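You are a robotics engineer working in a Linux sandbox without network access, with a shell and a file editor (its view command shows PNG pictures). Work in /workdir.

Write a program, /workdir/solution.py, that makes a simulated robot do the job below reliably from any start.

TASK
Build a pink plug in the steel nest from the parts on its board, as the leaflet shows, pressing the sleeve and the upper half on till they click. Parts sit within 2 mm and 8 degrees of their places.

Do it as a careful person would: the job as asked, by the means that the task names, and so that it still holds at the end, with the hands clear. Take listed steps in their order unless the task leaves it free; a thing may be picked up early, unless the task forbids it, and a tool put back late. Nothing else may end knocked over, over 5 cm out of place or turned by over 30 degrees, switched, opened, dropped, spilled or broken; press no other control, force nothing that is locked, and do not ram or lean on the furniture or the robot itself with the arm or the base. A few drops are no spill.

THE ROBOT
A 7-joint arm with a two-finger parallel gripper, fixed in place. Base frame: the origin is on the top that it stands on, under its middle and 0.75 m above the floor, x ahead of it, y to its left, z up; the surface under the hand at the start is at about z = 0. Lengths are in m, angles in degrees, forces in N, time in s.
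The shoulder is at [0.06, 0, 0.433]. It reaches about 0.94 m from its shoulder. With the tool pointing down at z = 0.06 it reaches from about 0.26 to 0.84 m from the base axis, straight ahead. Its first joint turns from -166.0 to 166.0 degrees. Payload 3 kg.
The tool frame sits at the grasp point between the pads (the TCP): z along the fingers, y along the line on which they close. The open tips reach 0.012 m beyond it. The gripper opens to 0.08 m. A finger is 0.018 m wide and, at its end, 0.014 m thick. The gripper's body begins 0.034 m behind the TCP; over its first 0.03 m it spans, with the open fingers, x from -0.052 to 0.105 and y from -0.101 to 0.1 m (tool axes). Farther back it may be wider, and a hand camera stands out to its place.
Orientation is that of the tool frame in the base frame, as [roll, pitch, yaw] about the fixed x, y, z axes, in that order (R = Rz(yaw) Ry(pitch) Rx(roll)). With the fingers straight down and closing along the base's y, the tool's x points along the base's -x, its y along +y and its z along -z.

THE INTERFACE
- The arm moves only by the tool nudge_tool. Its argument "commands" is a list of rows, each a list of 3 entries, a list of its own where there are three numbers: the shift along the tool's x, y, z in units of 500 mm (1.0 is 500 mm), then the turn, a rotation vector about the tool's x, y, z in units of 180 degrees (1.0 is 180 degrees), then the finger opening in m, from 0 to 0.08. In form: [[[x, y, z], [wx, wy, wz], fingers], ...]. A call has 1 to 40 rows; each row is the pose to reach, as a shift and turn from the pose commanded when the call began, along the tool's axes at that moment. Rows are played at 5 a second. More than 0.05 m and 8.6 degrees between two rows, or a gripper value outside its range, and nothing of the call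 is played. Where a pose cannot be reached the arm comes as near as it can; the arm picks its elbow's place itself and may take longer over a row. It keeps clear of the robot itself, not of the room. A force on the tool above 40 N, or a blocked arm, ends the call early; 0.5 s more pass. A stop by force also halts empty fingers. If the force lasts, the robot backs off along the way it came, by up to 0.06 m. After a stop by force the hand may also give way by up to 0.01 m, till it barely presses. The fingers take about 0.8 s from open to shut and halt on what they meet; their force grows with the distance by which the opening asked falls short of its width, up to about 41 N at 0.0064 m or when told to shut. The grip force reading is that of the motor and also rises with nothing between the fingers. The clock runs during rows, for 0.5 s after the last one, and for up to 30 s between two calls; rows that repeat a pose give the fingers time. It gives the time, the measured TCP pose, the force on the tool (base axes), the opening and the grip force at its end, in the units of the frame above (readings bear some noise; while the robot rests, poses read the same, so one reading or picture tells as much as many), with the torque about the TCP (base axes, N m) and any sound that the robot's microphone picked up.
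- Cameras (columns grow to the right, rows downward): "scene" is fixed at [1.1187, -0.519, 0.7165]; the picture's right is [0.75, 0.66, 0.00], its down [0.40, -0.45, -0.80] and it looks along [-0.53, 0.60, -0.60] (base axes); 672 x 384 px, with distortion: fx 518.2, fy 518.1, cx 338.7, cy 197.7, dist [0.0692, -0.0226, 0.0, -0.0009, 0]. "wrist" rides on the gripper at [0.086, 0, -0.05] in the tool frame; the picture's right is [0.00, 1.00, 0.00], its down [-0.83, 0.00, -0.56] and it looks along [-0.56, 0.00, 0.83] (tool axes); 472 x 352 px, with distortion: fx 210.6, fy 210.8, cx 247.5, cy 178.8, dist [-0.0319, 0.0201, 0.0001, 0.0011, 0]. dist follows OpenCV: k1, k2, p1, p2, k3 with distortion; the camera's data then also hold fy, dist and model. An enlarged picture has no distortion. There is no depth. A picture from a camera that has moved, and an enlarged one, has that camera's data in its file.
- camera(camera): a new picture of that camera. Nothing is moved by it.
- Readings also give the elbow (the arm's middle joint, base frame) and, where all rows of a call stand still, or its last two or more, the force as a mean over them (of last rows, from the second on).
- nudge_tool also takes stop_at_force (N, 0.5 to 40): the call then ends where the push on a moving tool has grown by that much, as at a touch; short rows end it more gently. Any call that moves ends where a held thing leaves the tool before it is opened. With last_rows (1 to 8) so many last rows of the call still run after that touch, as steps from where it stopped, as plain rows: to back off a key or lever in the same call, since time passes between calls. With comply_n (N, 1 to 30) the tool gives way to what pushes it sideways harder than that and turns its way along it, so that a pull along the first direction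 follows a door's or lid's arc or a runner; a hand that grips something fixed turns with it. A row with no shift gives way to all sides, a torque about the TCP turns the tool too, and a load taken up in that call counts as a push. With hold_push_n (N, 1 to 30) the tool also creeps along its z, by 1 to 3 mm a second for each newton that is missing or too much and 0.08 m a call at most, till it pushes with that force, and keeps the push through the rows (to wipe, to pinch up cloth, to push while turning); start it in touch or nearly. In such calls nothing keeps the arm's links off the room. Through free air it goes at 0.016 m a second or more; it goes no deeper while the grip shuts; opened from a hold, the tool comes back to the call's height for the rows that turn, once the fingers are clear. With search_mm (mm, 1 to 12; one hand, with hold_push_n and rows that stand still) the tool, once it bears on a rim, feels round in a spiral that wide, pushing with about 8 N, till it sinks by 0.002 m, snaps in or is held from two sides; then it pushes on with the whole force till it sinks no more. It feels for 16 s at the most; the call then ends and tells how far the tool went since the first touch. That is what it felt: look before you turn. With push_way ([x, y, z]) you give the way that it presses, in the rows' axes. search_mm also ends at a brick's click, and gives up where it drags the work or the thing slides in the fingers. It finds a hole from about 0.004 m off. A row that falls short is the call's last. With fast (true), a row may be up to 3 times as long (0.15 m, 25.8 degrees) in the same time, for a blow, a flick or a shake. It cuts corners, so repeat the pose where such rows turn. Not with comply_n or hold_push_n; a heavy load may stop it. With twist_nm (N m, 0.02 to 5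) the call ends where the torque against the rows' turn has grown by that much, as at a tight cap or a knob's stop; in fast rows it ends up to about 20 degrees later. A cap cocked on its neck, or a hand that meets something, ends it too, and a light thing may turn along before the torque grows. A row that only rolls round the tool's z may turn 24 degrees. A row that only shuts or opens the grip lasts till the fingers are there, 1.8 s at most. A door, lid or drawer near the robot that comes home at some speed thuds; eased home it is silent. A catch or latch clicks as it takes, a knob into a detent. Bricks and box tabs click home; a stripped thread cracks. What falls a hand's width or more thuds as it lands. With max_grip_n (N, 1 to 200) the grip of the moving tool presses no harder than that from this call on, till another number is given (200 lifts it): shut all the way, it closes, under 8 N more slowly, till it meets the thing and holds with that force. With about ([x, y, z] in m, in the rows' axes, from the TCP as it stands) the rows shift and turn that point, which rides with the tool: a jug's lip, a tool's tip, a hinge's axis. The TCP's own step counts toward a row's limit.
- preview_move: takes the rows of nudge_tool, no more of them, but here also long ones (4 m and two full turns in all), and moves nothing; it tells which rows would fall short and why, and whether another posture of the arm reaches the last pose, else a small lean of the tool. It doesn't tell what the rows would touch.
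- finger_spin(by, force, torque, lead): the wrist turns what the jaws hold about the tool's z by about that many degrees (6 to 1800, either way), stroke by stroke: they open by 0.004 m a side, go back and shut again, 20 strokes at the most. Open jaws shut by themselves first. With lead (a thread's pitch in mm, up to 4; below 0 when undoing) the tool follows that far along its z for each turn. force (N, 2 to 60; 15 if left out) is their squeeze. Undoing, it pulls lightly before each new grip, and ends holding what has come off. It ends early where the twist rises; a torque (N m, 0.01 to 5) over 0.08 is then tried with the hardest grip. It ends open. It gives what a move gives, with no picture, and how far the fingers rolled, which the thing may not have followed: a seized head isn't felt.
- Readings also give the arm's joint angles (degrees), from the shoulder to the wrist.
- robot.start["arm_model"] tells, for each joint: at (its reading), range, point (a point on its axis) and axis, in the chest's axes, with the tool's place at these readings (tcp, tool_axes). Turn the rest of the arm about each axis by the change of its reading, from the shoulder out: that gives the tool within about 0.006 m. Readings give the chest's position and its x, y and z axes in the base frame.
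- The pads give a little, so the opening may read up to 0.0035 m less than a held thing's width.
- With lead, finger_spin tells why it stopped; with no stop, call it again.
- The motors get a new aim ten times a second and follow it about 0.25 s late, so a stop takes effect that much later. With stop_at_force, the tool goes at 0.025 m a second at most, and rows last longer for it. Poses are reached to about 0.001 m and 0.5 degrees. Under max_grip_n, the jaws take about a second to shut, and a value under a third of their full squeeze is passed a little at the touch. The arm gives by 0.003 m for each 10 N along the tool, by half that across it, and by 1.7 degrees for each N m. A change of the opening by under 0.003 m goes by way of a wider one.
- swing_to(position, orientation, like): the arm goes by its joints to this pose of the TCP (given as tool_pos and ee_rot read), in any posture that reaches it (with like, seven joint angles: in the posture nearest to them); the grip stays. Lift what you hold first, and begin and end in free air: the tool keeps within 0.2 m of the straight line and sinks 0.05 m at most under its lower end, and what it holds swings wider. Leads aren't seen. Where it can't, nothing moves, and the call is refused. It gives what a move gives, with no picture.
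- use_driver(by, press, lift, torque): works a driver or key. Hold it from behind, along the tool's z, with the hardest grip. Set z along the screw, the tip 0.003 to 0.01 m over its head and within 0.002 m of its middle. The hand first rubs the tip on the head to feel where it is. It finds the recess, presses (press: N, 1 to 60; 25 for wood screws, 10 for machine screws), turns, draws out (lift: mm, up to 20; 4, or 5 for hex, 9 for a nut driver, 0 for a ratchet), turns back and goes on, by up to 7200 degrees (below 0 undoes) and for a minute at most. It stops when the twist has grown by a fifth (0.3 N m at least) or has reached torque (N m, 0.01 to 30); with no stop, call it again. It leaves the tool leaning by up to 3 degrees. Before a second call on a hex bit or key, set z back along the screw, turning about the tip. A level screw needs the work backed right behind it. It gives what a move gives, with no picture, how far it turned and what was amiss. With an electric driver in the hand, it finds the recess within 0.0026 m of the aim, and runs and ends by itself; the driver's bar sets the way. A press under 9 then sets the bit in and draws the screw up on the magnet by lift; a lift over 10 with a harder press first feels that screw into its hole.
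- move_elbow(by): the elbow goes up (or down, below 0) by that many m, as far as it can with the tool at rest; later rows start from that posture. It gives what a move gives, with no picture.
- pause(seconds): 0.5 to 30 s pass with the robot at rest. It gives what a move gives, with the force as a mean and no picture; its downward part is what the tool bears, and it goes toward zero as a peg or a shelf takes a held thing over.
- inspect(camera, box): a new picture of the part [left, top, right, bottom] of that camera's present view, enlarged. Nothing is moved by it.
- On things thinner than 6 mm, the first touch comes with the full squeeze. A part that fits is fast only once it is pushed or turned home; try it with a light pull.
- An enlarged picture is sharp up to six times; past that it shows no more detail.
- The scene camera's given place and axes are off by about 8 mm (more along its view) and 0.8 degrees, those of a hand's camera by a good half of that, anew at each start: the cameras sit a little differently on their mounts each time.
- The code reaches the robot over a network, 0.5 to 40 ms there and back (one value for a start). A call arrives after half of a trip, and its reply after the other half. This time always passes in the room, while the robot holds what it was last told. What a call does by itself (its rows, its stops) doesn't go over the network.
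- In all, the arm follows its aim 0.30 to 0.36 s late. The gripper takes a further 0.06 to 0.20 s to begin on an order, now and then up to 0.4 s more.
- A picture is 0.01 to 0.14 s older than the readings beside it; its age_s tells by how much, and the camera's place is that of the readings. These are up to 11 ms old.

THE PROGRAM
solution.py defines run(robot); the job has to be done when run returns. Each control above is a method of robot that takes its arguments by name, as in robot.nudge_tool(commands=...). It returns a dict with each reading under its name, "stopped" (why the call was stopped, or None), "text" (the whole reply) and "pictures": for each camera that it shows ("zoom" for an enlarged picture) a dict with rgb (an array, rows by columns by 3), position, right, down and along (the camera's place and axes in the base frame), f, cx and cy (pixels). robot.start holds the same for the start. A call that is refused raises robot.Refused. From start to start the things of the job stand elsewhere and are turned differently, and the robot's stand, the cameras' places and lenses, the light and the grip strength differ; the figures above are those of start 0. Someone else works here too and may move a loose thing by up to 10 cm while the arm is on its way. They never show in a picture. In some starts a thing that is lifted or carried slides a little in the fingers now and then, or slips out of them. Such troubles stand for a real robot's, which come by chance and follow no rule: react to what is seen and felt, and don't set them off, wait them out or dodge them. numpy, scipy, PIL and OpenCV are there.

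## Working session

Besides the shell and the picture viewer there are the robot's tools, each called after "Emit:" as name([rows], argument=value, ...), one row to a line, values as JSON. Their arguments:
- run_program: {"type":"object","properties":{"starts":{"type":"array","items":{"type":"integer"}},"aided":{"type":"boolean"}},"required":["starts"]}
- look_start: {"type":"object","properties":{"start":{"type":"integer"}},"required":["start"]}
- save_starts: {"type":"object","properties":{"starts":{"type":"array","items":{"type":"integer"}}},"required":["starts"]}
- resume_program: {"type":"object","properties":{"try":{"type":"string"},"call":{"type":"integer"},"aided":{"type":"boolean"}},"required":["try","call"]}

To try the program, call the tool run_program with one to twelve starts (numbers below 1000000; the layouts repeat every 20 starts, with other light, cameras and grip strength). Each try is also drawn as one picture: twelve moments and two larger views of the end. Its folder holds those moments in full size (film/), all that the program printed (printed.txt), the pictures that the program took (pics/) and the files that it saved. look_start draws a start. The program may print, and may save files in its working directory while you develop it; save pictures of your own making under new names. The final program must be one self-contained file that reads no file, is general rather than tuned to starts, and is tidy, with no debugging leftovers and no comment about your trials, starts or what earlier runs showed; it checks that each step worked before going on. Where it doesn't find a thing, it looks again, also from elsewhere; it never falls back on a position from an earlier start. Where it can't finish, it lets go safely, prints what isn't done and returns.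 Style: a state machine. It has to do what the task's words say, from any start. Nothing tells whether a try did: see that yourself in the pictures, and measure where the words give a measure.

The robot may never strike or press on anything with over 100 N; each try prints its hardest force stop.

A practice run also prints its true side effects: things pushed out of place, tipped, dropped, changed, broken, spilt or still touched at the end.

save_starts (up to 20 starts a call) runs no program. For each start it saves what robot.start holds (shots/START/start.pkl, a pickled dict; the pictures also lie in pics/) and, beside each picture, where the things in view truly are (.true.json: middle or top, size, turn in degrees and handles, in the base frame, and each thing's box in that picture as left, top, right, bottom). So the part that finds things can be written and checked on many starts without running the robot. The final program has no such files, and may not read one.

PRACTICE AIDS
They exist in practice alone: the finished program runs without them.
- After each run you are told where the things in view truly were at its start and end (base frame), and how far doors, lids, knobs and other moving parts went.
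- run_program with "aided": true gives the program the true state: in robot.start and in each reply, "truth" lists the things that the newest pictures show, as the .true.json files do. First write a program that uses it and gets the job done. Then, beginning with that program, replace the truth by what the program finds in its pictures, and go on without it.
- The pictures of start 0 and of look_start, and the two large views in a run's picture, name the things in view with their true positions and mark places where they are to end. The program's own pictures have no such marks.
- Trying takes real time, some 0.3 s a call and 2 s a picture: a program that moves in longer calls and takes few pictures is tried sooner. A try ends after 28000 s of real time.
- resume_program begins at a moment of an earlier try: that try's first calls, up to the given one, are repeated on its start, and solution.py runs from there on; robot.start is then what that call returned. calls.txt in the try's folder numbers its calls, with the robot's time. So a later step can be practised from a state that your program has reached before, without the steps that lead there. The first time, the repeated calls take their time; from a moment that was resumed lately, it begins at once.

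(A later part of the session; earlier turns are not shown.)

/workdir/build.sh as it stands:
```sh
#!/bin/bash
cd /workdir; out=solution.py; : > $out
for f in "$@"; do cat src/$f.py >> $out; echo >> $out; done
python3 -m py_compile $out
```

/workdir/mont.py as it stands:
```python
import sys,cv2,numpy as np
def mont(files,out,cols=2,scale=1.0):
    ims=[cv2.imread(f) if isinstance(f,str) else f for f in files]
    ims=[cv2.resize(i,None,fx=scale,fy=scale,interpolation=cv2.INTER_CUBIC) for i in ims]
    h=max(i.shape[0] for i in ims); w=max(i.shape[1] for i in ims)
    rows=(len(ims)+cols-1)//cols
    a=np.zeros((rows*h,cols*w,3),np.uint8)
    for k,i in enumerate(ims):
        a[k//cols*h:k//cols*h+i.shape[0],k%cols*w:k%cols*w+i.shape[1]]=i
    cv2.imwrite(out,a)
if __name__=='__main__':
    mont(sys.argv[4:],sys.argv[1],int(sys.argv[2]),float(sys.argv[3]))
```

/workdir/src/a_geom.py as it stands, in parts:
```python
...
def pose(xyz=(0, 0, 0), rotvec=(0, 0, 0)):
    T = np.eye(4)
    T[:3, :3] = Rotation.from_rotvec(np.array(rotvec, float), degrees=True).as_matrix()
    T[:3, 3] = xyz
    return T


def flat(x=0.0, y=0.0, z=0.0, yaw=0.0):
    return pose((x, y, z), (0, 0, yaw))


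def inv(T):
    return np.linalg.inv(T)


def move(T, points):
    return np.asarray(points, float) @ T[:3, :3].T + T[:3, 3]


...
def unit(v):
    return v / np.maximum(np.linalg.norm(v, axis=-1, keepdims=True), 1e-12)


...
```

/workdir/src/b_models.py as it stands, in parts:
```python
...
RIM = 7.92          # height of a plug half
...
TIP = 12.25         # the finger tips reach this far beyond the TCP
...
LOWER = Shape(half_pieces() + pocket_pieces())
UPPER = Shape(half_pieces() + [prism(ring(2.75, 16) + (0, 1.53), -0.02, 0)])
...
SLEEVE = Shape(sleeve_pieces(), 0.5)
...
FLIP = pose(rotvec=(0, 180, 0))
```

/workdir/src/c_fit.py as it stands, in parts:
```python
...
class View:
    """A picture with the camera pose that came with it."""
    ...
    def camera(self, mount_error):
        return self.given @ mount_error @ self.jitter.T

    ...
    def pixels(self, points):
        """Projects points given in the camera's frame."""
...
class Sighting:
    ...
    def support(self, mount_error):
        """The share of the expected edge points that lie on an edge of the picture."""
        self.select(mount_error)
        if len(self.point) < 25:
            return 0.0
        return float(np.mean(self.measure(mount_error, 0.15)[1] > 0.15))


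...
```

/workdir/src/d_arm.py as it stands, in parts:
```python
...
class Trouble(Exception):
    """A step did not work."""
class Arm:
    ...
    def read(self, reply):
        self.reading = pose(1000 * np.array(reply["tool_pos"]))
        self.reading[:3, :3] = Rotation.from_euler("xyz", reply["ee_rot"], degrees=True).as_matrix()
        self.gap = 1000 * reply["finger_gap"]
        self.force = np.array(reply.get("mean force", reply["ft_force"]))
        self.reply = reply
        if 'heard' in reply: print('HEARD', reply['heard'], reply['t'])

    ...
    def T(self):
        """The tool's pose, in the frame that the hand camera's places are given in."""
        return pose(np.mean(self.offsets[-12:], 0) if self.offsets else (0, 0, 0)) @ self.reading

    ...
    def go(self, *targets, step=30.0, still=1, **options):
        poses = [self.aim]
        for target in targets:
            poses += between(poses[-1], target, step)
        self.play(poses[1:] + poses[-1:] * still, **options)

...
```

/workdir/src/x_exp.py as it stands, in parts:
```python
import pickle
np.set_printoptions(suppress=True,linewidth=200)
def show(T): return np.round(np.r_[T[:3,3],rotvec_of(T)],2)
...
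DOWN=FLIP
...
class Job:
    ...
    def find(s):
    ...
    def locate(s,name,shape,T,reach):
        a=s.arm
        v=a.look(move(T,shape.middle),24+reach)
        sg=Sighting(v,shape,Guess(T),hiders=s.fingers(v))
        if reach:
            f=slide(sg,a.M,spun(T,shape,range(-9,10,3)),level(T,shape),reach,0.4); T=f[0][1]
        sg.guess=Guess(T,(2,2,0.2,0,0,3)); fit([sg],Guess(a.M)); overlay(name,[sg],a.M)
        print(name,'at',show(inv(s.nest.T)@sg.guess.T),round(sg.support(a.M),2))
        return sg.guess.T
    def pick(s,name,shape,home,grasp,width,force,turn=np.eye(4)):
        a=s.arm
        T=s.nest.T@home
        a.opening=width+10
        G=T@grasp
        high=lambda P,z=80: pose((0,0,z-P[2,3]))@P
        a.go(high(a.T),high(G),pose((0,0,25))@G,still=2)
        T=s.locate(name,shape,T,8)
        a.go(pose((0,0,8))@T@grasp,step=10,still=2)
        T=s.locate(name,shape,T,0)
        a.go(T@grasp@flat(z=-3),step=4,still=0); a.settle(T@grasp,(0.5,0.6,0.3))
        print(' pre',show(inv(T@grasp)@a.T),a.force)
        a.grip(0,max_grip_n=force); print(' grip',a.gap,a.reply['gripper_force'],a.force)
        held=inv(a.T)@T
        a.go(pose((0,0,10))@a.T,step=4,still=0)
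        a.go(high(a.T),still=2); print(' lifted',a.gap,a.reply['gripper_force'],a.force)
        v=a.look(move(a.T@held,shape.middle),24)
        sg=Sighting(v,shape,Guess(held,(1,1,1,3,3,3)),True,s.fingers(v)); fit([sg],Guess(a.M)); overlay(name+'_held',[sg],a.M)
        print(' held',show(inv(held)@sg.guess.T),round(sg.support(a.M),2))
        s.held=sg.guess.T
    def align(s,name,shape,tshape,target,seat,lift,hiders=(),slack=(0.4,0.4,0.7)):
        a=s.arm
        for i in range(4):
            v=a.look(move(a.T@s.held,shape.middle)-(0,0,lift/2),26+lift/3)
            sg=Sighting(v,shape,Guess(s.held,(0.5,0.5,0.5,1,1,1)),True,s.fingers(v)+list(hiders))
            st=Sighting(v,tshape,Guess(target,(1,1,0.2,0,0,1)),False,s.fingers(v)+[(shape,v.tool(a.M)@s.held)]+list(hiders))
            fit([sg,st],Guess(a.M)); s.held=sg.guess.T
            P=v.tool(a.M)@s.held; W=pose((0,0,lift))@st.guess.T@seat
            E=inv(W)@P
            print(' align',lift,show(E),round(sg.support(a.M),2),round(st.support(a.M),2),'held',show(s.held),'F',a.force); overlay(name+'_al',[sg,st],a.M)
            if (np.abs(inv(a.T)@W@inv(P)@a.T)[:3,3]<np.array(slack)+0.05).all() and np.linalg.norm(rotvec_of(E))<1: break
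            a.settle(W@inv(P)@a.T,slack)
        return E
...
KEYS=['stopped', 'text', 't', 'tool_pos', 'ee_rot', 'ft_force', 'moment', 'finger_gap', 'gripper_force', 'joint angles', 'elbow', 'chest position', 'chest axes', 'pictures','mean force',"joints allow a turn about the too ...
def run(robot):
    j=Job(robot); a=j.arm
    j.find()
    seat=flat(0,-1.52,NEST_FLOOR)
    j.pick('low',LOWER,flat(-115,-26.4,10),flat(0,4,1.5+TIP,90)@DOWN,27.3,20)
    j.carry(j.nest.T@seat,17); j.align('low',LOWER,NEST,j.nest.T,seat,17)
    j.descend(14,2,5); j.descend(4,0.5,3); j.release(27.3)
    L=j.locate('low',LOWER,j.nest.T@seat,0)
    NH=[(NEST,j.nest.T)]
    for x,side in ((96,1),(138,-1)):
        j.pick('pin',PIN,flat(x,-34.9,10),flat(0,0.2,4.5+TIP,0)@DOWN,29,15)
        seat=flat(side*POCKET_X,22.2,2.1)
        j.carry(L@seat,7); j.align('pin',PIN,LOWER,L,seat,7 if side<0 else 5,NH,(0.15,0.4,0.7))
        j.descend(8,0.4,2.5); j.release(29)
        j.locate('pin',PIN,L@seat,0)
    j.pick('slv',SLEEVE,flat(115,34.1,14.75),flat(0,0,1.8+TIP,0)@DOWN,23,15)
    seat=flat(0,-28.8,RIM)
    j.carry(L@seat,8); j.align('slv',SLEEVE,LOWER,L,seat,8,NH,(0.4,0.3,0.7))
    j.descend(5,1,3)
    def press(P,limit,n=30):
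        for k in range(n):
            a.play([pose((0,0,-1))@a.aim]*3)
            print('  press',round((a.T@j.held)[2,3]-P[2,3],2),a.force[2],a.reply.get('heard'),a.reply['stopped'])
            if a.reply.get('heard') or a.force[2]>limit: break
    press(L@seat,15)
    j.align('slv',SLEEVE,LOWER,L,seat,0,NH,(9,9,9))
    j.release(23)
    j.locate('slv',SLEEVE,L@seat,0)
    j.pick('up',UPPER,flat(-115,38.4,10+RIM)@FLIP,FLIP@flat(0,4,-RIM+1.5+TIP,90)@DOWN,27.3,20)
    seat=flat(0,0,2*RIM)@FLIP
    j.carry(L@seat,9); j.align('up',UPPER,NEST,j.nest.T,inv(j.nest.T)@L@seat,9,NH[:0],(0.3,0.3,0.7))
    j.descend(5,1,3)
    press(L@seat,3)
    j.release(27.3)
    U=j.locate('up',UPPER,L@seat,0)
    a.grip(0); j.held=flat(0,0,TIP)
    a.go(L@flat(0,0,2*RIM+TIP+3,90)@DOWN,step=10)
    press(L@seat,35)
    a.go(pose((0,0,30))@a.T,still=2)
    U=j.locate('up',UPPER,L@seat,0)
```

View /workdir/v.png

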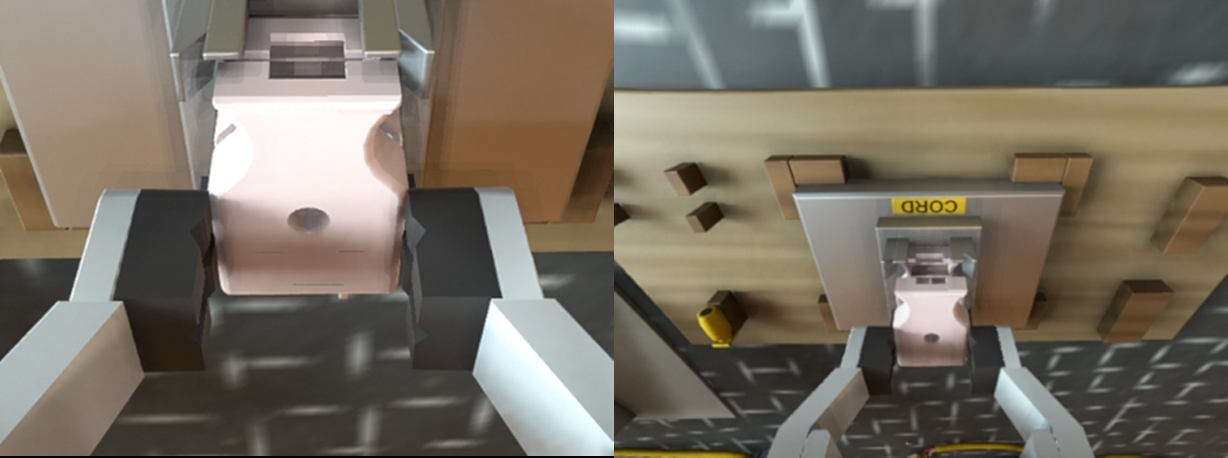

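```bash
cd /workdir && python3 - <<'E'
s=open('src/x_exp.py').read()
s=s.replace("import pickle\n","""import pickle,builtins
LOG=open('log.txt','w')
say=builtins.print
def print(*a): say(*a,file=LOG,flush=True)
NAMES=('lower plug half','terminal pin','cord sleeve','upper plug half','steel plug nest','plug work board')
class Spy:
    def __init__(s,r): s.r=r; s.start=r.start; s.Refused=r.Refused; s.n=0; s.known={}; s.see(r.start,'start')
    def see(s,rep,name):
        for t in rep.get('truth',[]):
            if t['name'] in NAMES:
                key=(t['name'],tuple(t['centre']),t['yaw'],t['tilt'])
                if key not in s.known: s.known[key]=1; print('   TRUTH',s.n,rep.get('t'),key)
        if rep.get('stopped') and 'as much as was asked' not in rep['stopped']: print('   STOP',s.n,rep['stopped'])
    def __getattr__(s,name):
        def f(**k):
            rep=getattr(s.r,name)(**k); s.n+=1; s.see(rep,name); return rep
        return f
""")
s=s.replace("def run(robot):\n","""def run(robot):
    robot=Spy(robot)
    try: flow(robot); say('done')
    except Trouble as e:
        say('trouble',e); print('TROUBLE',e)
        robot.nudge_tool(commands=[[[0,0,-0.06*k],[0,0,0],0.03] for k in (1,2,3,3)])
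        for c in ('wrist','scene'): cv2.imwrite(c+'.png',robot.camera(camera=c)['pictures'][c]['rgb'][:,:,::-1])
def flow(robot):
""")
s=s.replace("        return sg.guess.T\n","        if sg.support(a.M)<0.55: raise Trouble('no '+name)\n        return sg.guess.T\n")
s=s.replace("        s.held=sg.guess.T\n    def align","        s.held=sg.guess.T\n        if a.gap<width-4 or sg.support(a.M)<0.55: raise Trouble('not held '+name)\n    def align")
s=s.replace("            if (np.abs(inv(a.T)","            if a.gap<15 or sg.support(a.M)<0.55: raise Trouble('lost '+name)\n            if (np.abs(inv(a.T)")
s=s.replace("""    press(L@seat,15)
    j.align('slv',SLEEVE,LOWER,L,seat,0,NH,(9,9,9))""","    press(L@seat,15)").replace("press(L@seat,35)","press(L@seat,8)")
open('src/x_exp.py','w').write(s)
E
./build.sh a_geom b_models c_fit d_arm x_exp
```

```text
(no output)
```

Emit:
run_program(starts=[2,3,4,5,6,7,8,9,12,13], aided=true)

```text
start 2: the program ran to its end; ended at 199 s after 152 calls; force stops 0; side effects: none; picture: runs/013_start2/film.png
truly, at the start (base frame, m): lower plug half middle [0.295, -0.006, 0.023], turned 0.0 degrees; terminal pin middle [0.506, -0.014, 0.024], turned 0.0 degrees; terminal pin middle [0.548, -0.014, 0.024], turned 0.0 degrees; cord sleeve middle [0.525, 0.055, 0.024], turned 0.0 degrees; upper plug half middle [0.295, 0.059, 0.023], turned 0.0 degrees; steel plug nest middle [0.41, 0.02, 0.027], turned 0.0 degrees; plug work board middle [0.41, 0.02, 0.011], turned 0.0 degrees; plug leaflet middle [0.804, 0.021, 0.133], turned 1.0 degrees
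truly, at the end (base frame, m): lower plug half middle [0.41, 0.018, 0.035], turned 0.0 degrees; terminal pin middle [0.417, 0.04, 0.038], turned 0.0 degrees; terminal pin middle [0.404, 0.04, 0.038], turned 1.0 degrees; cord sleeve middle [0.41, -0.011, 0.039], turned -1.0 degrees; upper plug half middle [0.41, 0.018, 0.043], turned 0.0 degrees; steel plug nest middle [0.41, 0.02, 0.027], turned 0.0 degrees; plug work board middle [0.41, 0.02, 0.011], turned 0.0 degrees; stripped lead end middle [0.404, 0.307, 0.003], turned 15.0 degrees; plug pin middle [0.434, 0.336, 0.002], turned -122.0 degrees; plug pin middle [0.418, 0.346, 0.002], turned 81.0 degrees; yellow screwdriver middle [0.345, 0.354, 0.008], turned 4.0 degrees; socket box middle [0.592, 0.35, 0.019], turned 28.0 degrees; plug cover middle [0.494, 0.399, 0.004], turned 150.0 degrees; plug leaflet middle [0.811, 0.021, 0.133], turned 1.0 degrees; pink plug body middle [0.472, 0.422, 0.004], turned -22.0 degrees
truly, parts that move: carton lock tab turns from 0 (shut) to 120 (open) degrees: 165 at the start, 165 to 165 on the way, 165 at the end; wide carton flap turns from 0 (shut) to 120 (open) degrees: 214 at the start, 214 to 214 on the way, 214 at the end
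done

start 3: the program ran to its end; ended at 346 s after 255 calls; force stops 0; side effects: none; picture: runs/013_start3/film.png
truly, at the start (base frame, m): lower plug half middle [0.239, -0.178, 0.023], turned -45.0 degrees; terminal pin middle [0.383, -0.333, 0.024], turned -45.0 degrees; terminal pin middle [0.413, -0.362, 0.024], turned -45.0 degrees; cord sleeve middle [0.445, -0.297, 0.024], turned -45.0 degrees; upper plug half middle [0.285, -0.132, 0.023], turned -45.0 degrees; steel plug nest middle [0.34, -0.24, 0.027], turned -45.0 degrees; plug work board middle [0.34, -0.24, 0.011], turned -45.0 degrees; plug leaflet middle [0.662, -0.471, 0.133], turned -42.0 degrees; plug pin middle [0.58, -0.034, 0.002], turned -167.0 degrees; plug pin middle [0.575, -0.015, 0.002], turned 36.0 degrees; socket box middle [0.702, -0.135, 0.019], turned -16.0 degrees; yellow screwdriver middle [0.53, 0.042, 0.008], turned -41.0 degrees; plug cover middle [0.667, -0.031, 0.004], turned 105.0 degrees; pink plug body middle [0.668, 0.0, 0.004], turned -67.0 degrees
truly, at the end (base frame, m): lower plug half middle [0.339, -0.242, 0.035], turned -45.0 degrees; terminal pin middle [0.359, -0.23, 0.038], turned -45.0 degrees; terminal pin middle [0.351, -0.221, 0.038], turned -47.0 degrees; cord sleeve middle [0.318, -0.262, 0.039], turned -45.0 degrees; upper plug half middle [0.339, -0.242, 0.043], turned -45.0 degrees; steel plug nest middle [0.34, -0.24, 0.027], turned -45.0 degrees; plug work board middle [0.34, -0.24, 0.011], turned -45.0 degrees; stripped lead end middle [0.538, -0.033, 0.003], turned -30.0 degrees; plug pin middle [0.58, -0.034, 0.002], turned -167.0 degrees; plug pin middle [0.575, -0.015, 0.002], turned 36.0 degrees; yellow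 screwdriver middle [0.53, 0.042, 0.008], turned -41.0 degrees; socket box middle [0.702, -0.135, 0.019], turned -16.0 degrees; plug leaflet middle [0.662, -0.471, 0.133], turned -42.0 degrees; pink plug body middle [0.668, 0.0, 0.004], turned -67.0 degrees
truly, parts that move: carton lock tab turns from 0 (shut) to 120 (open) degrees: 165 at the start, 165 to 165 on the way, 165 at the end; wide carton flap turns from 0 (shut) to 120 (open) degrees: 214 at the start, 214 to 214 on the way, 214 at the end
done

start 4: the program ran to its end; ended at 64 s after 49 calls; force stops 0; side effects: none; picture: runs/013_start4/film.png
truly, at the start (base frame, m): lower plug half middle [0.345, 0.044, 0.023], turned 0.0 degrees; terminal pin middle [0.556, 0.036, 0.024], turned 0.0 degrees; terminal pin middle [0.598, 0.036, 0.024], turned 0.0 degrees; cord sleeve middle [0.575, 0.105, 0.024], turned 0.0 degrees; upper plug half middle [0.345, 0.109, 0.023], turned 0.0 degrees; steel plug nest middle [0.46, 0.07, 0.027], turned 0.0 degrees; plug work board middle [0.46, 0.07, 0.011], turned 0.0 degrees
truly, at the end (base frame, m): lower plug half middle [0.459, 0.069, 0.035], turned 0.0 degrees; terminal pin middle [0.545, 0.046, 0.013], turned 0.0 degrees; terminal pin middle [0.598, 0.036, 0.024], turned 0.0 degrees; cord sleeve middle [0.575, 0.105, 0.024], turned 0.0 degrees; upper plug half middle [0.345, 0.109, 0.023], turned 0.0 degrees; steel plug nest middle [0.46, 0.07, 0.027], turned 0.0 degrees; plug work board middle [0.46, 0.07, 0.011], turned 0.0 degrees; hex nut middle [0.489, 0.346, 0.001], turned 15.0 degrees; plug pin middle [0.484, 0.386, 0.002], turned -122.0 degrees; plug pin middle [0.468, 0.396, 0.002], turned 81.0 degrees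; yellow screwdriver middle [0.395, 0.404, 0.008], turned 4.0 degrees; socket box middle [0.642, 0.4, 0.019], turned 28.0 degrees; plug leaflet middle [0.854, 0.14, 0.133], turned -1.0 degrees; pink plug body middle [0.522, 0.472, 0.004], turned -22.0 degrees
trouble lost pin

start 5: the program ran to its end; ended at 192 s after 145 calls; force stops 0; side effects: none; picture: runs/013_start5/film.png
truly, at the start (base frame, m): lower plug half middle [0.345, 0.044, 0.023], turned 0.0 degrees; terminal pin middle [0.556, 0.036, 0.024], turned 0.0 degrees; terminal pin middle [0.598, 0.036, 0.024], turned 0.0 degrees; cord sleeve middle [0.575, 0.105, 0.024], turned 0.0 degrees; upper plug half middle [0.345, 0.109, 0.023], turned 0.0 degrees; steel plug nest middle [0.46, 0.07, 0.027], turned 0.0 degrees; plug work board middle [0.46, 0.07, 0.011], turned 0.0 degrees
truly, at the end (base frame, m): lower plug half middle [0.46, 0.069, 0.035], turned 0.0 degrees; terminal pin middle [0.467, 0.092, 0.038], turned -1.0 degrees; terminal pin middle [0.453, 0.091, 0.038], turned 0.0 degrees; cord sleeve middle [0.46, 0.04, 0.039], turned -2.0 degrees; upper plug half middle [0.46, 0.069, 0.043], turned 0.0 degrees; steel plug nest middle [0.46, 0.07, 0.027], turned 0.0 degrees; plug work board middle [0.46, 0.07, 0.011], turned 0.0 degrees; stripped lead end middle [0.454, 0.357, 0.003], turned 15.0 degrees; plug pin middle [0.484, 0.386, 0.002], turned -122.0 degrees; plug pin middle [0.468, 0.396, 0.002], turned 81.0 degrees; yellow screwdriver middle [0.395, 0.404, 0.008], turned 4.0 degrees; socket box middle [0.642, 0.4, 0.019], turned 28.0 degrees; plug leaflet middle [0.86, 0.154, 0.133], turned 7.0 degrees
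truly, parts that move: carton lock tab turns from 0 (shut) to 120 (open) degrees: 165 at the start, 165 to 165 on the way, 165 at the end; wide carton flap turns from 0 (shut) to 120 (open) degrees: 214 at the start, 214 to 214 on the way, 214 at the end
done

start 6: the program ran to its end; ended at 301 s after 224 calls; force stops 0; side effects: none; picture: runs/013_start6/film.png
truly, at the start (base frame, m): lower plug half middle [0.345, 0.044, 0.023], turned 0.0 degrees; terminal pin middle [0.556, 0.036, 0.024], turned 0.0 degrees; terminal pin middle [0.598, 0.036, 0.024], turned 0.0 degrees; cord sleeve middle [0.575, 0.105, 0.024], turned 0.0 degrees; upper plug half middle [0.345, 0.109, 0.023], turned 0.0 degrees; steel plug nest middle [0.46, 0.07, 0.027], turned 0.0 degrees; plug work board middle [0.46, 0.07, 0.011], turned 0.0 degrees; plug pin middle [0.484, 0.386, 0.002], turned -122.0 degrees; plug pin middle [0.468, 0.396, 0.002], turned 81.0 degrees
truly, at the end (base frame, m): lower plug half middle [0.461, 0.069, 0.035], turned 0.0 degrees; terminal pin middle [0.467, 0.091, 0.038], turned 0.0 degrees; terminal pin middle [0.454, 0.092, 0.038], turned 1.0 degrees; cord sleeve middle [0.461, 0.04, 0.039], turned 0.0 degrees; upper plug half middle [0.345, 0.109, 0.023], turned 0.0 degrees; steel plug nest middle [0.46, 0.07, 0.027], turned 0.0 degrees; plug work board middle [0.46, 0.07, 0.011], turned 0.0 degrees; yellow screwdriver middle [0.395, 0.404, 0.008], turned 4.0 degrees; plug cover middle [0.544, 0.449, 0.004], turned 150.0 degrees; remote control middle [-0.02, 0.278, 0.011], turned -2.0 degrees; carton lock tab middle [0.28, 0.523, 0.053], turned to 165.0 degrees (shut 0.0, open 120.0); socket box middle [0.642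, 0.4, 0.019], turned 28.0 degrees; wide carton flap middle [0.148, 0.501, 0.091], turned to 214.0 degrees (shut 0.0, open 120.0)
truly, parts that move: carton lock tab turns from 0 (shut) to 120 (open) degrees: 165 at the start, 165 to 165 on the way, 165 at the end; wide carton flap turns from 0 (shut) to 120 (open) degrees: 214 at the start, 214 to 214 on the way, 214 at the end
trouble no up

start 7: the program ran to its end; ended at 238 s after 185 calls; force stops 0; side effects: none; picture: runs/013_start7/film.png
truly, at the start (base frame, m): lower plug half middle [0.345, 0.044, 0.023], turned 0.0 degrees; terminal pin middle [0.556, 0.036, 0.024], turned 0.0 degrees; terminal pin middle [0.598, 0.036, 0.024], turned 0.0 degrees; cord sleeve middle [0.575, 0.105, 0.024], turned 0.0 degrees; upper plug half middle [0.345, 0.109, 0.023], turned 0.0 degrees; steel plug nest middle [0.46, 0.07, 0.027], turned 0.0 degrees; plug work board middle [0.46, 0.07, 0.011], turned 0.0 degrees; stripped lead end middle [0.454, 0.357, 0.003], turned 15.0 degrees; plug pin middle [0.484, 0.386, 0.002], turned -122.0 degrees; plug pin middle [0.468, 0.396, 0.002], turned 81.0 degrees; yellow screwdriver middle [0.395, 0.404, 0.008], turned 4.0 degrees; socket box middle [0.642, 0.4, 0.019], turned 28.0 degrees; plug cover middle [0.544, 0.449, 0.004], turned 150.0 degrees
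truly, at the end (base frame, m): lower plug half middle [0.46, 0.068, 0.035], turned 1.0 degrees; terminal pin middle [0.466, 0.091, 0.038], turned 0.0 degrees; terminal pin middle [0.454, 0.091, 0.038], turned 0.0 degrees; cord sleeve middle [0.461, 0.039, 0.039], turned 0.0 degrees; upper plug half middle [0.462, 0.069, 0.047], turned 0.0 degrees; steel plug nest middle [0.46, 0.07, 0.027], turned 0.0 degrees; plug work board middle [0.46, 0.07, 0.011], turned 0.0 degrees; plug pin middle [0.484, 0.386, 0.002], turned -122.0 degrees; plug pin middle [0.468, 0.396, 0.002], turned 81.0 degrees; yellow screwdriver middle [0.395, 0.404, 0.008], turned 4.0 degrees; socket box middle [0.642, 0.4, 0.019], turned 28.0 degrees; plug leaflet middle [0.847, 0.197, 0.133], turned 0.0 degrees; pink plug body middle [0.522, 0.472, 0.004], turned -22.0 degrees
truly, parts that move: carton lock tab turns from 0 (shut) to 120 (open) degrees: 165 at the start, 165 to 165 on the way, 165 at the end
trouble no up

start 8: the program ran to its end; ended at 289 s after 215 calls; force stops 0; side effects: none; picture: runs/013_start8/film.png
truly, at the start (base frame, m): lower plug half middle [0.345, 0.044, 0.023], turned 0.0 degrees; terminal pin middle [0.556, 0.036, 0.024], turned 0.0 degrees; terminal pin middle [0.598, 0.036, 0.024], turned 0.0 degrees; cord sleeve middle [0.575, 0.105, 0.024], turned 0.0 degrees; upper plug half middle [0.345, 0.109, 0.023], turned 0.0 degrees; steel plug nest middle [0.46, 0.07, 0.027], turned 0.0 degrees; plug work board middle [0.46, 0.07, 0.011], turned 0.0 degrees; stripped lead end middle [0.454, 0.357, 0.003], turned 15.0 degrees; plug pin middle [0.484, 0.386, 0.002], turned -122.0 degrees; plug pin middle [0.468, 0.396,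 0.002], turned 81.0 degrees; yellow screwdriver middle [0.395, 0.404, 0.008], turned 4.0 degrees; case screw middle [0.547, 0.409, 0.002], turned 140.0 degrees; socket box middle [0.642, 0.4, 0.019], turned 28.0 degrees; plug cover middle [0.544, 0.449, 0.004], turned 150.0 degrees
truly, at the end (base frame, m): lower plug half middle [0.46, 0.069, 0.035], turned 0.0 degrees; terminal pin middle [0.467, 0.091, 0.038], turned -3.0 degrees; terminal pin middle [0.454, 0.092, 0.038], turned 0.0 degrees; cord sleeve middle [0.46, 0.039, 0.039], turned -1.0 degrees; upper plug half middle [0.46, 0.069, 0.043], turned 0.0 degrees; steel plug nest middle [0.46, 0.07, 0.027], turned 0.0 degrees; plug work board middle [0.46, 0.07, 0.011], turned 0.0 degrees; stripped lead end middle [0.454, 0.357, 0.003], turned 15.0 degrees; plug pin middle [0.484, 0.386, 0.002], turned -122.0 degrees; plug pin middle [0.468, 0.396, 0.002], turned 81.0 degrees; yellow screwdriver middle [0.395, 0.404, 0.008], turned 4.0 degrees; case screw middle [0.547, 0.409, 0.002], turned 140.0 degrees; socket box middle [0.642, 0.4, 0.019], turned 28.0 degrees; plug cover middle [0.544, 0.449, 0.004], turned 150.0 degrees; plug leaflet middle [0.861, 0.117, 0.133], turned 9.0 degrees; pink plug body middle [0.522, 0.472, 0.004], turned -22.0 degrees
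done

start 9: the program ran to its end; ended at 162 s after 124 calls; force stops 0; side effects: none; picture: runs/013_start9/film.png
truly, at the start (base frame, m): lower plug half middle [0.345, 0.044, 0.023], turned 0.0 degrees; terminal pin middle [0.556, 0.036, 0.024], turned 0.0 degrees; terminal pin middle [0.598, 0.036, 0.024], turned 0.0 degrees; cord sleeve middle [0.575, 0.105, 0.024], turned 0.0 degrees; upper plug half middle [0.345, 0.109, 0.023], turned 0.0 degrees; narrow carton flap middle [0.341, 0.59, 0.115], turned to 103.0 degrees (shut 0.0, open 120.0); carton lock tab middle [0.28, 0.523, 0.053], turned to 165.0 degrees (shut 0.0, open 120.0); yellow screwdriver middle [0.395, 0.404, 0.008], turned 4.0 degrees; plug cover middle [0.235, 0.602, 0.095], turned -148.0 degrees; plug cover middle [0.26, 0.617, 0.095], turned -148.0 degrees; case screw middle [0.234, 0.603, 0.091], turned -148.0 degrees; case screw middle [0.258, 0.619, 0.091], turned -148.0 degrees; plug cover middle [0.284, 0.633, 0.095], turned -148.0 degrees; plug pin middle [0.246, 0.596, 0.074], turned -148.0 degrees; case screw middle [0.283, 0.634, 0.091], turned -148.0 degrees; plug pin middle [0.235, 0.59, 0.074], turned -148.0 degrees
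truly, at the end (base frame, m): lower plug half middle [0.46, 0.068, 0.035], turned 0.0 degrees; terminal pin middle [0.466, 0.091, 0.038], turned 0.0 degrees; terminal pin middle [0.454, 0.091, 0.038], turned 0.0 degrees; cord sleeve middle [0.461, 0.039, 0.039], turned 0.0 degrees; upper plug half middle [0.462, 0.069, 0.047], turned 0.0 degrees; steel plug nest middle [0.46, 0.07, 0.027], turned 0.0 degrees; plug work board middle [0.46, 0.07, 0.011], turned 0.0 degrees; plug pin middle [0.484, 0.386, 0.002], turned -122.0 degrees; plug pin middle [0.468, 0.396, 0.002], turned 81.0 degrees; yellow screwdriver middle [0.395, 0.404, 0.008], turned 4.0 degrees; socket box middle [0.642, 0.4, 0.019], turned 28.0 degrees; plug cover middle [0.544, 0.449, 0.004], turned 150.0 degrees; plug leaflet middle [0.87, 0.169, 0.133], turned -1.0 degrees; pink plug body middle [0.522, 0.472, 0.004], turned -22.0 degrees
truly, parts that move: narrow carton flap turns from 0 (shut) to 120 (open) degrees: 103 at the start, 103 to 103 on the way, 103 at the end; carton lock tab turns from 0 (shut) to 120 (open) degrees: 165 at the start, 165 to 165 on the way, 165 at the end; wide carton flap turns from 0 (shut) to 120 (open) degrees: 214 at the start, 214 to 214 on the way, 214 at the end
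trouble no up

start 12: the program ran to its end; ended at 40 s after 36 calls; force stops 0; side effects: none; picture: runs/013_start12/film.png
truly, at the start (base frame, m): lower plug half middle [0.213, 0.275, 0.023], turned 45.0 degrees; terminal pin middle [0.368, 0.418, 0.024], turned 45.0 degrees; terminal pin middle [0.398, 0.448, 0.024], turned 45.0 degrees; cord sleeve middle [0.333, 0.481, 0.024], turned 45.0 degrees; upper plug half middle [0.167, 0.321, 0.023], turned 45.0 degrees; steel plug nest middle [0.276, 0.375, 0.027], turned 45.0 degrees; plug work board middle [0.276, 0.375, 0.011], turned 45.0 degrees; plug pin middle [0.07, 0.615, 0.002], turned -77.0 degrees; plug pin middle [0.051, 0.611, 0.002], turned 126.0 degrees; socket box middle [0.171, 0.737, 0.019], turned 73.0 degrees; plug cover middle [0.067, 0.702, 0.004], turned -165.0 degrees; pink plug body middle [0.036, 0.703, 0.004], turned 23.0 degrees; plug leaflet middle [0.568, 0.651, 0.133], turned 52.0 degrees
truly, at the end (base frame, m): lower plug half middle [0.213, 0.275, 0.023], turned 45.0 degrees; terminal pin middle [0.368, 0.418, 0.024], turned 45.0 degrees; cord sleeve middle [0.333, 0.481, 0.024], turned 45.0 degrees; upper plug half middle [0.167, 0.321, 0.023], turned 45.0 degrees; steel plug nest middle [0.276, 0.375, 0.027], turned 45.0 degrees; plug work board middle [0.276, 0.375, 0.011], turned 45.0 degrees; yellow screwdriver middle [-0.007, 0.565, 0.008], turned 49.0 degrees; plug pin middle [0.07, 0.615, 0.002], turned -77.0 degrees; plug pin middle [0.051, 0.611, 0.002], turned 126.0 degrees
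trouble not held low

start 13: the program ran to its end; ended at 32 s after 23 calls; force stops 0; side effects: none; picture: runs/013_start13/film.png
truly, at the start (base frame, m): lower plug half middle [0.345, -0.006, 0.023], turned 0.0 degrees; terminal pin middle [0.556, -0.014, 0.024], turned 0.0 degrees; terminal pin middle [0.598, -0.014, 0.024], turned 0.0 degrees; cord sleeve middle [0.575, 0.055, 0.024], turned 0.0 degrees; upper plug half middle [0.345, 0.059, 0.023], turned 0.0 degrees; plug pin middle [0.468, 0.346, 0.002], turned 81.0 degrees; plug pin middle [0.484, 0.336, 0.002], turned -122.0 degrees; narrow carton flap middle [0.341, 0.54, 0.115], turned to 103.0 degrees (shut 0.0, open 120.0); yellow screwdriver middle [0.395, 0.354, 0.008], turned 4.0 degrees; plug cover middle [0.544, 0.399, 0.004], turned 150.0 degrees; pink plug body middle [0.522, 0.422, 0.004], turned -22.0 degrees; socket box middle [0.642, 0.35, 0.019], turned 28.0 degrees; carton lock tab middle [0.28, 0.473, 0.053], turned to 165.0 degrees (shut 0.0, open 120.0); handled pink plug middle [0.515, 0.531, 0.012], turned 56.0 degrees; handled pink plug middle [0.565, 0.533, 0.022], turned -3.0 degrees; plug cover middle [0.284, 0.583, 0.095], turned -148.0 degrees
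truly, at the end (base frame, m): lower plug half middle [0.346, -0.006, 0.023], turned 0.0 degrees; terminal pin middle [0.556, -0.014, 0.024], turned 0.0 degrees; terminal pin middle [0.598, -0.014, 0.024], turned 0.0 degrees; cord sleeve middle [0.575, 0.055, 0.024], turned 0.0 degrees; upper plug half middle [0.345, 0.059, 0.023], turned 0.0 degrees; steel plug nest middle [0.46, 0.02, 0.027], turned 0.0 degrees; plug work board middle [0.46, 0.02, 0.011], turned 0.0 degrees; yellow screwdriver middle [0.395, 0.354, 0.008], turned 4.0 degrees
truly, parts that move: narrow carton flap turns from 0 (shut) to 120 (open) degrees: 103 at the start, 103 to 103 on the way, 103 at the end; carton lock tab turns from 0 (shut) to 120 (open) degrees: 165 at the start, 165 to 165 on the way, 165 at the end
trouble not held low
```

```bash
cd /workdir/runs; for s in 4 6 7 12 13; do echo "== $s"; tail -n 14 013_start$s/log.txt | cut -c1-165; done; grep -c HEARD 013_start*/log.txt; for s in 2 3 5 6 7 8 9; do echo $s $(grep "  settle" 013_start$s/log.txt | awk '{printf $2" "}'); done
```

```text
== 4
low at [-0.5  -1.43 21.97 -0.   -0.   -0.19] 0.81
pin at [ 95.62 -34.77  10.    -0.    -0.     0.33] 0.88
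pin at [ 96.02 -34.81   9.99  -0.    -0.     0.39] 0.88
  settle 4 [-0.47  0.22  0.25]
 pre [-0.47  0.22  0.25  0.12  0.09  0.02] [-0.8 -0.3  0.4]
 grip 28.2 14.1 [-0.11 -0.06  0.04]
   TRUTH 42 58.7 ('terminal pin', (0.556, 0.036, 0.034), 0.0, 0)
   TRUTH 43 60.1 ('terminal pin', (0.556, 0.035, 0.069), 0.0, 0)
 lifted 28.2 13.9 [-0.27 -0.31  0.12]
 held [ 0.47  0.13 -0.2   0.32 -0.78  0.38] 0.92
   TRUTH 45 62.0 ('terminal pin', (0.545, 0.046, 0.013), 0.0, 7)
   STOP 45 stopped in row 7: the held thing left the tool; the commanded pose is now the measured one
 align 5 [-0.37  1.11  6.47 -0.31  0.12 -0.04] 0.86 0.76 held [ -0.17  -0.12  16.52   0.72 179.17  -0.48] F [ 1.3   0.89 -1.24]
TROUBLE lost pin
== 6
   TRUTH 213 288.0 ('terminal pin', (0.467, 0.091, 0.038), 0.0, 0)
   TRUTH 213 288.0 ('cord sleeve', (0.461, 0.04, 0.041), 0.0, 1)
  press 2.88 -0.09 None None
   TRUTH 214 289.3 ('cord sleeve', (0.461, 0.04, 0.04), 0.0, 1)
  press 2.08 0.31 None None
   TRUTH 215 290.5 ('lower plug half', (0.461, 0.069, 0.035), 0.0, 1)
   TRUTH 215 290.5 ('terminal pin', (0.454, 0.092, 0.038), 1.0, 1)
   TRUTH 215 290.5 ('cord sleeve', (0.461, 0.04, 0.039), 0.0, 1)
HEARD snap 290.5
  press 0.69 1.69 snap None
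   TRUTH 216 292.2 ('cord sleeve', (0.461, 0.04, 0.039), 0.0, 0)
slv at [  0.41 -30.03  30.41   0.     0.    -0.59] 0.81
up at [-114.98   40.24   18.29    0.57  180.      0.  ] 0.55
TROUBLE no up
== 7
   TRUTH 169 219.8 ('upper plug half', (0.461, 0.068, 0.052), 0.0, 0)
   TRUTH 170 221.2 ('upper plug half', (0.46, 0.068, 0.052), 0.0, 0)
  settle 11 [ 0.02 -0.08 -0.19]
 align 9 [-0.25 -0.18 -0.43 -0.18  0.16  0.2 ] 0.74 0.86 held [ 3.65 -0.1   6.08 -0.41  0.85 90.09] F [-0.9  0.4 -0.2]
   TRUTH 176 229.2 ('lower plug half', (0.46, 0.068, 0.035), 1.0, 0)
   TRUTH 176 229.2 ('upper plug half', (0.461, 0.069, 0.048), 0.0, 0)
 down None 5 4.8 [0.1  0.06 0.7 ] False
  press 4.7 0.55 None None
   TRUTH 178 231.7 ('upper plug half', (0.462, 0.069, 0.047), 0.0, 0)
  press 4.41 4.99 None None
   TRUTH 179 233.5 ('cord sleeve', (0.461, 0.039, 0.039), 0.0, 0)
   TRUTH 179 233.5 ('upper plug half', (0.462, 0.069, 0.047), 0.0, 2)
up at [  0.63  -2.12  37.73   0.66 180.     0.  ] 0.39
TROUBLE no up
== 12
fingers 0.16102121770381927 [ 1.89 -4.74  3.59 -0.   -0.   -0.  ]
mount [4.73 5.76 3.28 0.18 0.51 0.09] 0.859073359073359
0 0.37 mount [5.23 5.91 3.29 0.27 0.2  0.15] nest [275.48 374.5    8.18   0.19   0.06  44.68] 0.81
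-90 0.35 mount [ 4.41  5.47  3.45 -0.03  0.73  0.1 ] nest [275.09 374.53   8.91   0.16   0.03  44.9 ] 0.86
90 0.33 mount [ 4.67  5.56  3.55 -0.01  0.6   0.18] nest [275.18 374.5    8.86   0.13   0.1   44.81] 0.88
[array([0., 0., 0., 0., 0., 0.]), array([0., 0., 0., 0., 0., 0.]), array([ 0.03, -0.05,  0.01,  0.01,  0.  ,  0.  ]), array([ 0.08,  0.08,  0.01, -0.01,  0.01, -0.  
low at [-114.96  -27.17    9.86    0.     -0.     -0.  ] 0.91
low at [-114.9   -27.01    9.84   -0.     -0.     -0.01] 0.9
  settle 14 [ -0.61  -0.28 -37.23]
 pre [ -0.61  -0.28 -37.23  -0.06  -0.05  -0.1 ] [ 0.3 -0.5  0.3]
 grip 0.0 6.0 [ 0.    0.02 -0.04]
 lifted 0.0 5.7 [0.27 0.12 0.02]
 held [ 0.93 -0.18 -0.32 -1.36 -3.45 -0.15] 0.29
TROUBLE not held low
== 13
-90 0.38 mount [-2.38  5.24 -6.68  0.09  0.15 -0.03] nest [460.67  19.24   9.01  -0.    -0.08   0.22] 0.88
90 0.34 mount [-2.22  5.36 -6.62  0.15  0.07  0.  ] nest [460.67  19.17   8.88   0.02  -0.03   0.17] 0.86
[array([0., 0., 0., 0., 0., 0.]), array([0., 0., 0., 0., 0., 0.]), array([ 0.02,  0.02,  0.03,  0.  ,  0.  , -0.  ]), array([-0.03,  0.04,  0.05, -0.  , -0.  ,  0.  
low at [-115.19  -26.33   10.12   -0.      0.     -0.01] 0.88
low at [-115.23  -26.5     9.97    0.      0.     -0.  ] 0.88
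  settle 1 [-0.27 -0.57  0.19]
 pre [-0.27 -0.57  0.19  0.27  0.12 -0.24] [-0.2 -0.2  0.1]
   TRUTH 17 25.8 ('lower plug half', (0.346, -0.006, 0.023), 0.0, 0)
 grip 27.400000000000002 17.6 [ 0.1  -0.04  0.16]
   TRUTH 18 27.1 ('lower plug half', (0.345, -0.006, 0.033), 0.0, 0)
   STOP 19 stopped in row 4: the held thing left the tool; the commanded pose is now the measured one
 lifted 0.2 23.0 [-0.11 -0.12  0.33]
 held [ 0.66  0.16  0.27 -0.11 -1.73 -4.17] 0.26
TROUBLE not held low
013_start12/log.txt:0
013_start13/log.txt:0
013_start2/log.txt:2
013_start3/log.txt:2
013_start4/log.txt:0
013_start5/log.txt:2
013_start6/log.txt:1
013_start7/log.txt:1
013_start8/log.txt:2
013_start9/log.txt:1
2 2 3 2 5 5 4 4 1 14
3 6 2 1 9 1 14 2 10 14 13 12 4 13 8 8 14 3
5 1 7 3 2 2 11 1 5 3
6 8 8 2 14 14 4 7 14 14 14 9 14 11
7 5 14 1 10 3 10 7 1 6 6 5 11
8 4 4 8 3 2 6 2 3 7 3 1 7 9 2 1 9 7 14 4
9 5 1 1 3 1 3 4 2 2
```

```bash
cd /workdir/runs; grep -v TRUTH 013_start6/log.txt | sed -n '4,50p' | cut -c1-125;  python3 ../mont.py ../v.png 2 0.8 $(ls 013_start6/o*.jpg | tail -1) $(ls 013_start7/o*.jpg | tail -1) $(ls 013_start9/o*.jpg | tail -1) 013_start4/wrist.png
```

```text
mount [-0.8   1.28 -2.6   0.28 -0.06  0.13] 0.8474264705882353
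0 0.41 mount [-1.17  1.85 -2.88  0.65  0.14  0.08] nest [460.07  69.6    7.57  -0.19  -0.09   0.09] 0.74
-90 0.36 mount [-0.91  1.41 -2.64  0.36 -0.    0.11] nest [460.17  69.25   7.86  -0.27  -0.19   0.26] 0.81
90 0.31 mount [-0.85  1.39 -2.45  0.3  -0.03  0.14] nest [460.21  69.13   7.98  -0.15  -0.18   0.38] 0.73
[array([0., 0., 0., 0., 0., 0.]), array([0., 0., 0., 0., 0., 0.]), array([-0.02, -0.05,  0.02,  0.  ,  0.  , -0.  ]), array([
low at [-115.45  -25.36   10.57   -0.     -0.      0.03] 0.86
low at [-115.62  -25.51   11.29    0.      0.      0.05] 0.85
  settle 8 [-0.24 -0.49 -0.14]
 pre [-0.24 -0.49 -0.14  0.02 -0.15  0.23] [-0.4 -0.4  0.7]
 grip 27.400000000000002 18.6 [ 0.23 -0.05  0.08]
 lifted 27.400000000000002 17.8 [-0.25  0.18  0.15]
 held [ 0.59  0.14 -0.21  0.09  2.41  1.63] 0.6
 align 17 [ 0.78 -1.61 -1.85 -0.21 -1.32 -1.44] 0.86 0.7 held [   3.81    0.1    13.55  126.54 -126.88    1.14] F [ 0.36  0.0
  settle 8 [ 0.26  0.22 -0.05]
 align 17 [ 0.13 -0.31  0.66  0.12 -0.46  0.04] 0.87 0.62 held [   4.02    0.05   13.41  126.72 -126.93    0.68] F [-1.4 -0.2
 down None 14 13.4 [ 0.28 -0.23 -0.09] False
 down None 4 2.4 [-0.3 -0.5  0.3] True
low at [-0.24 -1.26 22.43 -0.   -0.    0.01] 0.82
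pin at [ 95.42 -34.97  10.03   0.     0.    -0.17] 0.92
pin at [ 95.5  -35.31  10.09   0.     0.    -0.2 ] 0.93
  settle 2 [-0.49 -0.5   0.18]
 pre [-0.49 -0.5   0.18  0.05  0.18  0.28] [0.9 0.9 0.1]
 grip 28.400000000000002 14.6 [ 0.06 -0.15 -0.08]
 lifted 28.400000000000002 15.3 [-0.25  0.1   0.41]
 held [ 0.19 -0.58  0.16  0.7  -0.72  0.24] 0.9
 align 5 [-2.22  1.11  1.09  0.27  0.06  0.42] 0.92 0.7 held [  0.25  -0.18  16.36   0.69 179.26  -1.47] F [-0.03  0.09  0.14
  settle 14 [ 0.21  0.13 -0.88]
 align 5 [-0.4   0.26  1.04  0.11  0.13 -0.14] 0.93 0.67 held [  0.27  -0.18  16.36   0.71 179.36  -1.54] F [-0.3 -0.1 -0.4]
  settle 14 [ 0.58  0.11 -0.64]
 align 5 [-0.35  0.23  0.3  -0.22 -0.13 -0.02] 0.89 0.67 held [  0.26  -0.19  16.36   0.8  179.38  -1.46] F [0.2 0.1 0.2]
  settle 4 [-0.01  0.39  0.1 ]
 align 5 [-0.13  0.47  0.12  0.06 -0.14  0.36] 0.9 0.64 held [  0.24  -0.2   16.37   0.88 179.35  -1.48] F [-0.4 -0.2  0.4]
 down None 8 3.1 [-0.1  0.5  0.3] True
pin at [ 5.95 20.83 24.53 -0.    0.   -0.63] 0.88
pin at [137.29 -35.22  10.02   0.     0.    -0.11] 0.84
pin at [137.52 -35.35  10.07   0.     0.    -0.21] 0.94
  settle 7 [-0.43  0.57 -0.2 ]
 pre [-0.43  0.57 -0.2   0.05  0.18 -0.04] [-0.7 -0.6  0.1]
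 grip 28.0 14.9 [-0.05 -0.12  0.25]
 lifted 28.0 14.6 [-0.11 -0.24  0.21]
 held [ 0.28  0.79 -0.33  0.2  -0.71  0.62] 0.93
 align 7 [-1.89  0.79 -0.18  0.17 -0.14  0.07] 0.89 0.57 held [  0.45  -0.27  16.95   1.1  179.3   -0.1 ] F [ 0.19  0.23 -0.3
  settle 14 [0.33 0.53 0.59]
 align 7 [-0.28  0.44 -0.62 -0.15 -0.03 -0.19] 0.9 0.64 held [  0.51  -0.22  16.93   1.09 179.38  -0.37] F [ 1.5 -0.2  0.1]
  settle 14 [-0.5   0.28  0.22]
 align 7 [ 0.46 -0.   -0.14 -0.29  0.12  0.08] 0.9 0.62 held [  0.58  -0.23  16.91   1.06 179.46  -0.38] F [-0.4  0.   0.6]
  settle 14 [0.9  0.08 0.05]
```

View /workdir/v.png

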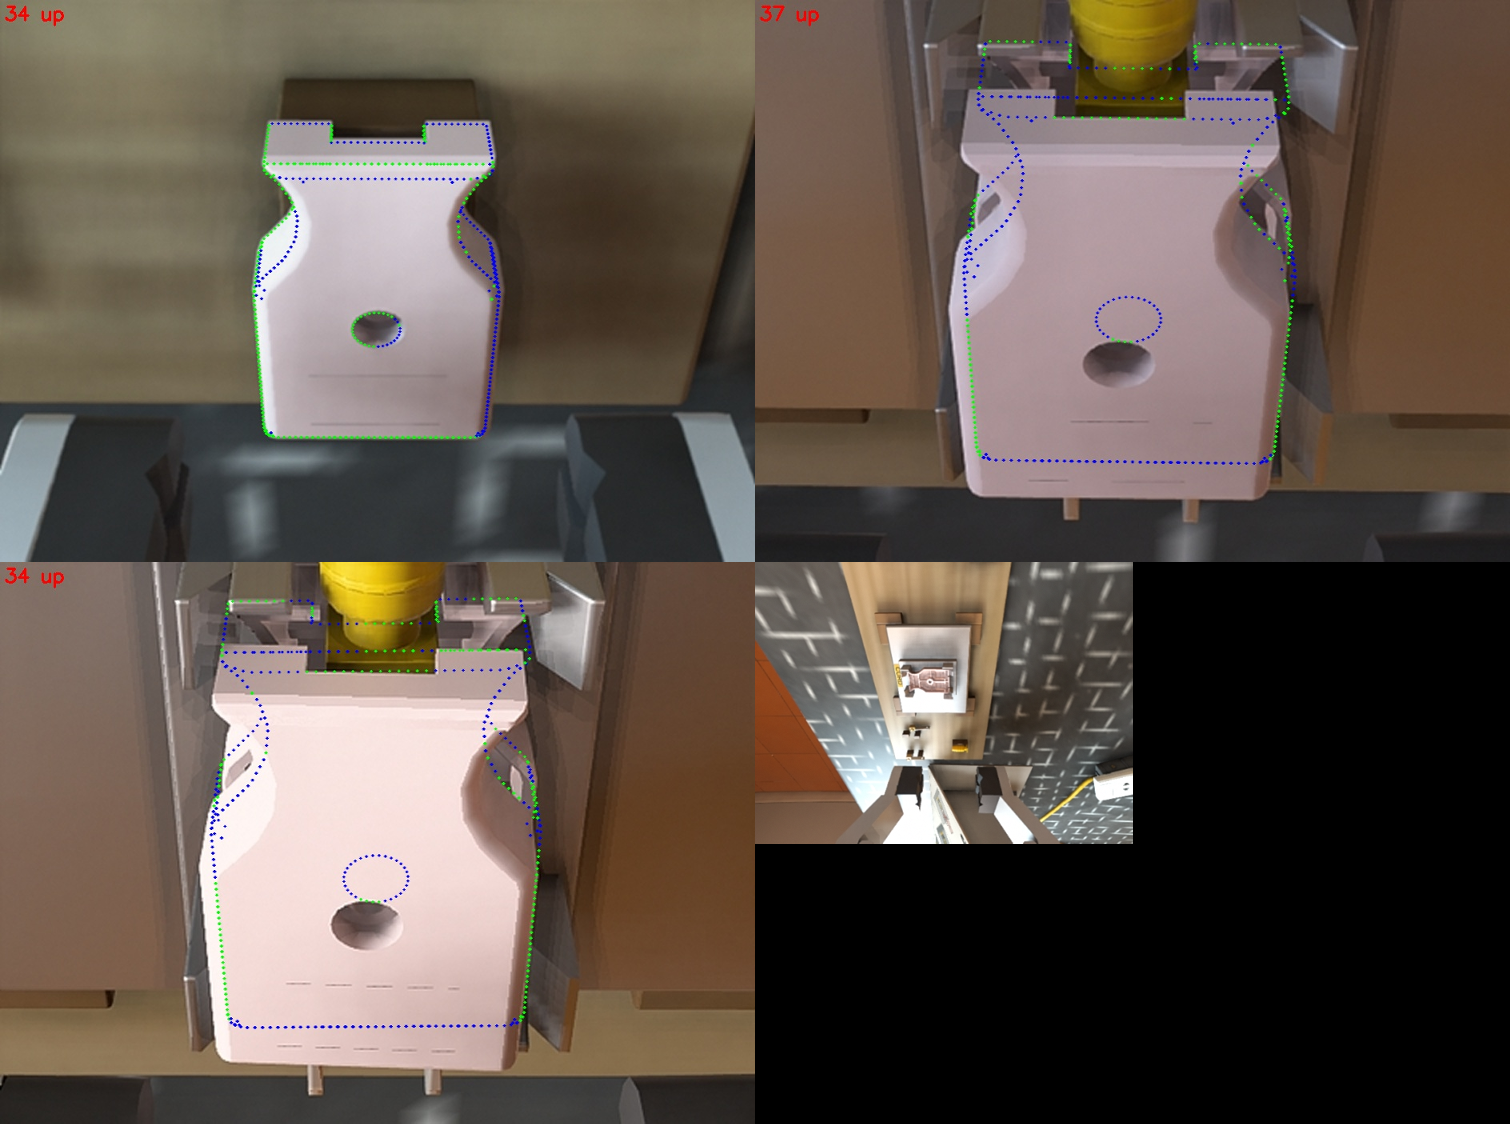

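```bash
cd /workdir && python3 - <<'E'
s=open('src/x_exp.py').read()
s=s[:s.index('def flow(')]+'''def flow(robot):
    j=Job(robot); a=j.arm
    j.find()
    j.pick('up',UPPER,flat(-115,38.4,10+RIM)@FLIP,FLIP@flat(0,4,-RIM+1.5+TIP,90)@DOWN,27.3,20)
    a.go(pose((60,-100,250))@a.T)
    sv=View(robot.start['pictures']['scene']); cam=sv.given[:3,3]
    for k,(p,el) in enumerate((((620,-230,480),15),((620,-230,480),40))):
        d=cam-p; az=np.arctan2(d[1],d[0]); el=np.radians(el)
        z=np.array([np.cos(az)*np.cos(el),np.sin(az)*np.cos(el),np.sin(el)]); y=unit(np.cross(z,(0,0,1))); R=np.c_[np.cross(y,z),y,z]
        for sgn in (1,-1):
            try:
                a.read(robot.swing_to(position=list(np.array(p)/1000),orientation=list(Rotation.from_matrix(R*(sgn,sgn,1)).as_euler('xyz',degrees=True)))); break
            except robot.Refused as e: say(e)
        uv=sv.pixels(move(inv(sv.given),move(a.T@j.held,UPPER.middle)))
        r=robot.inspect(camera='scene',box=[int(uv[0]-56),int(uv[1]-32),int(uv[0]+56),int(uv[1]+32)])
        cv2.imwrite(f'under{k}.png',r['pictures']['zoom']['rgb'][:,:,::-1])
'''
open('src/x_under.py','w').write(s)
E
./build.sh a_geom b_models c_fit d_arm x_under
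```

```text
(no output)
```

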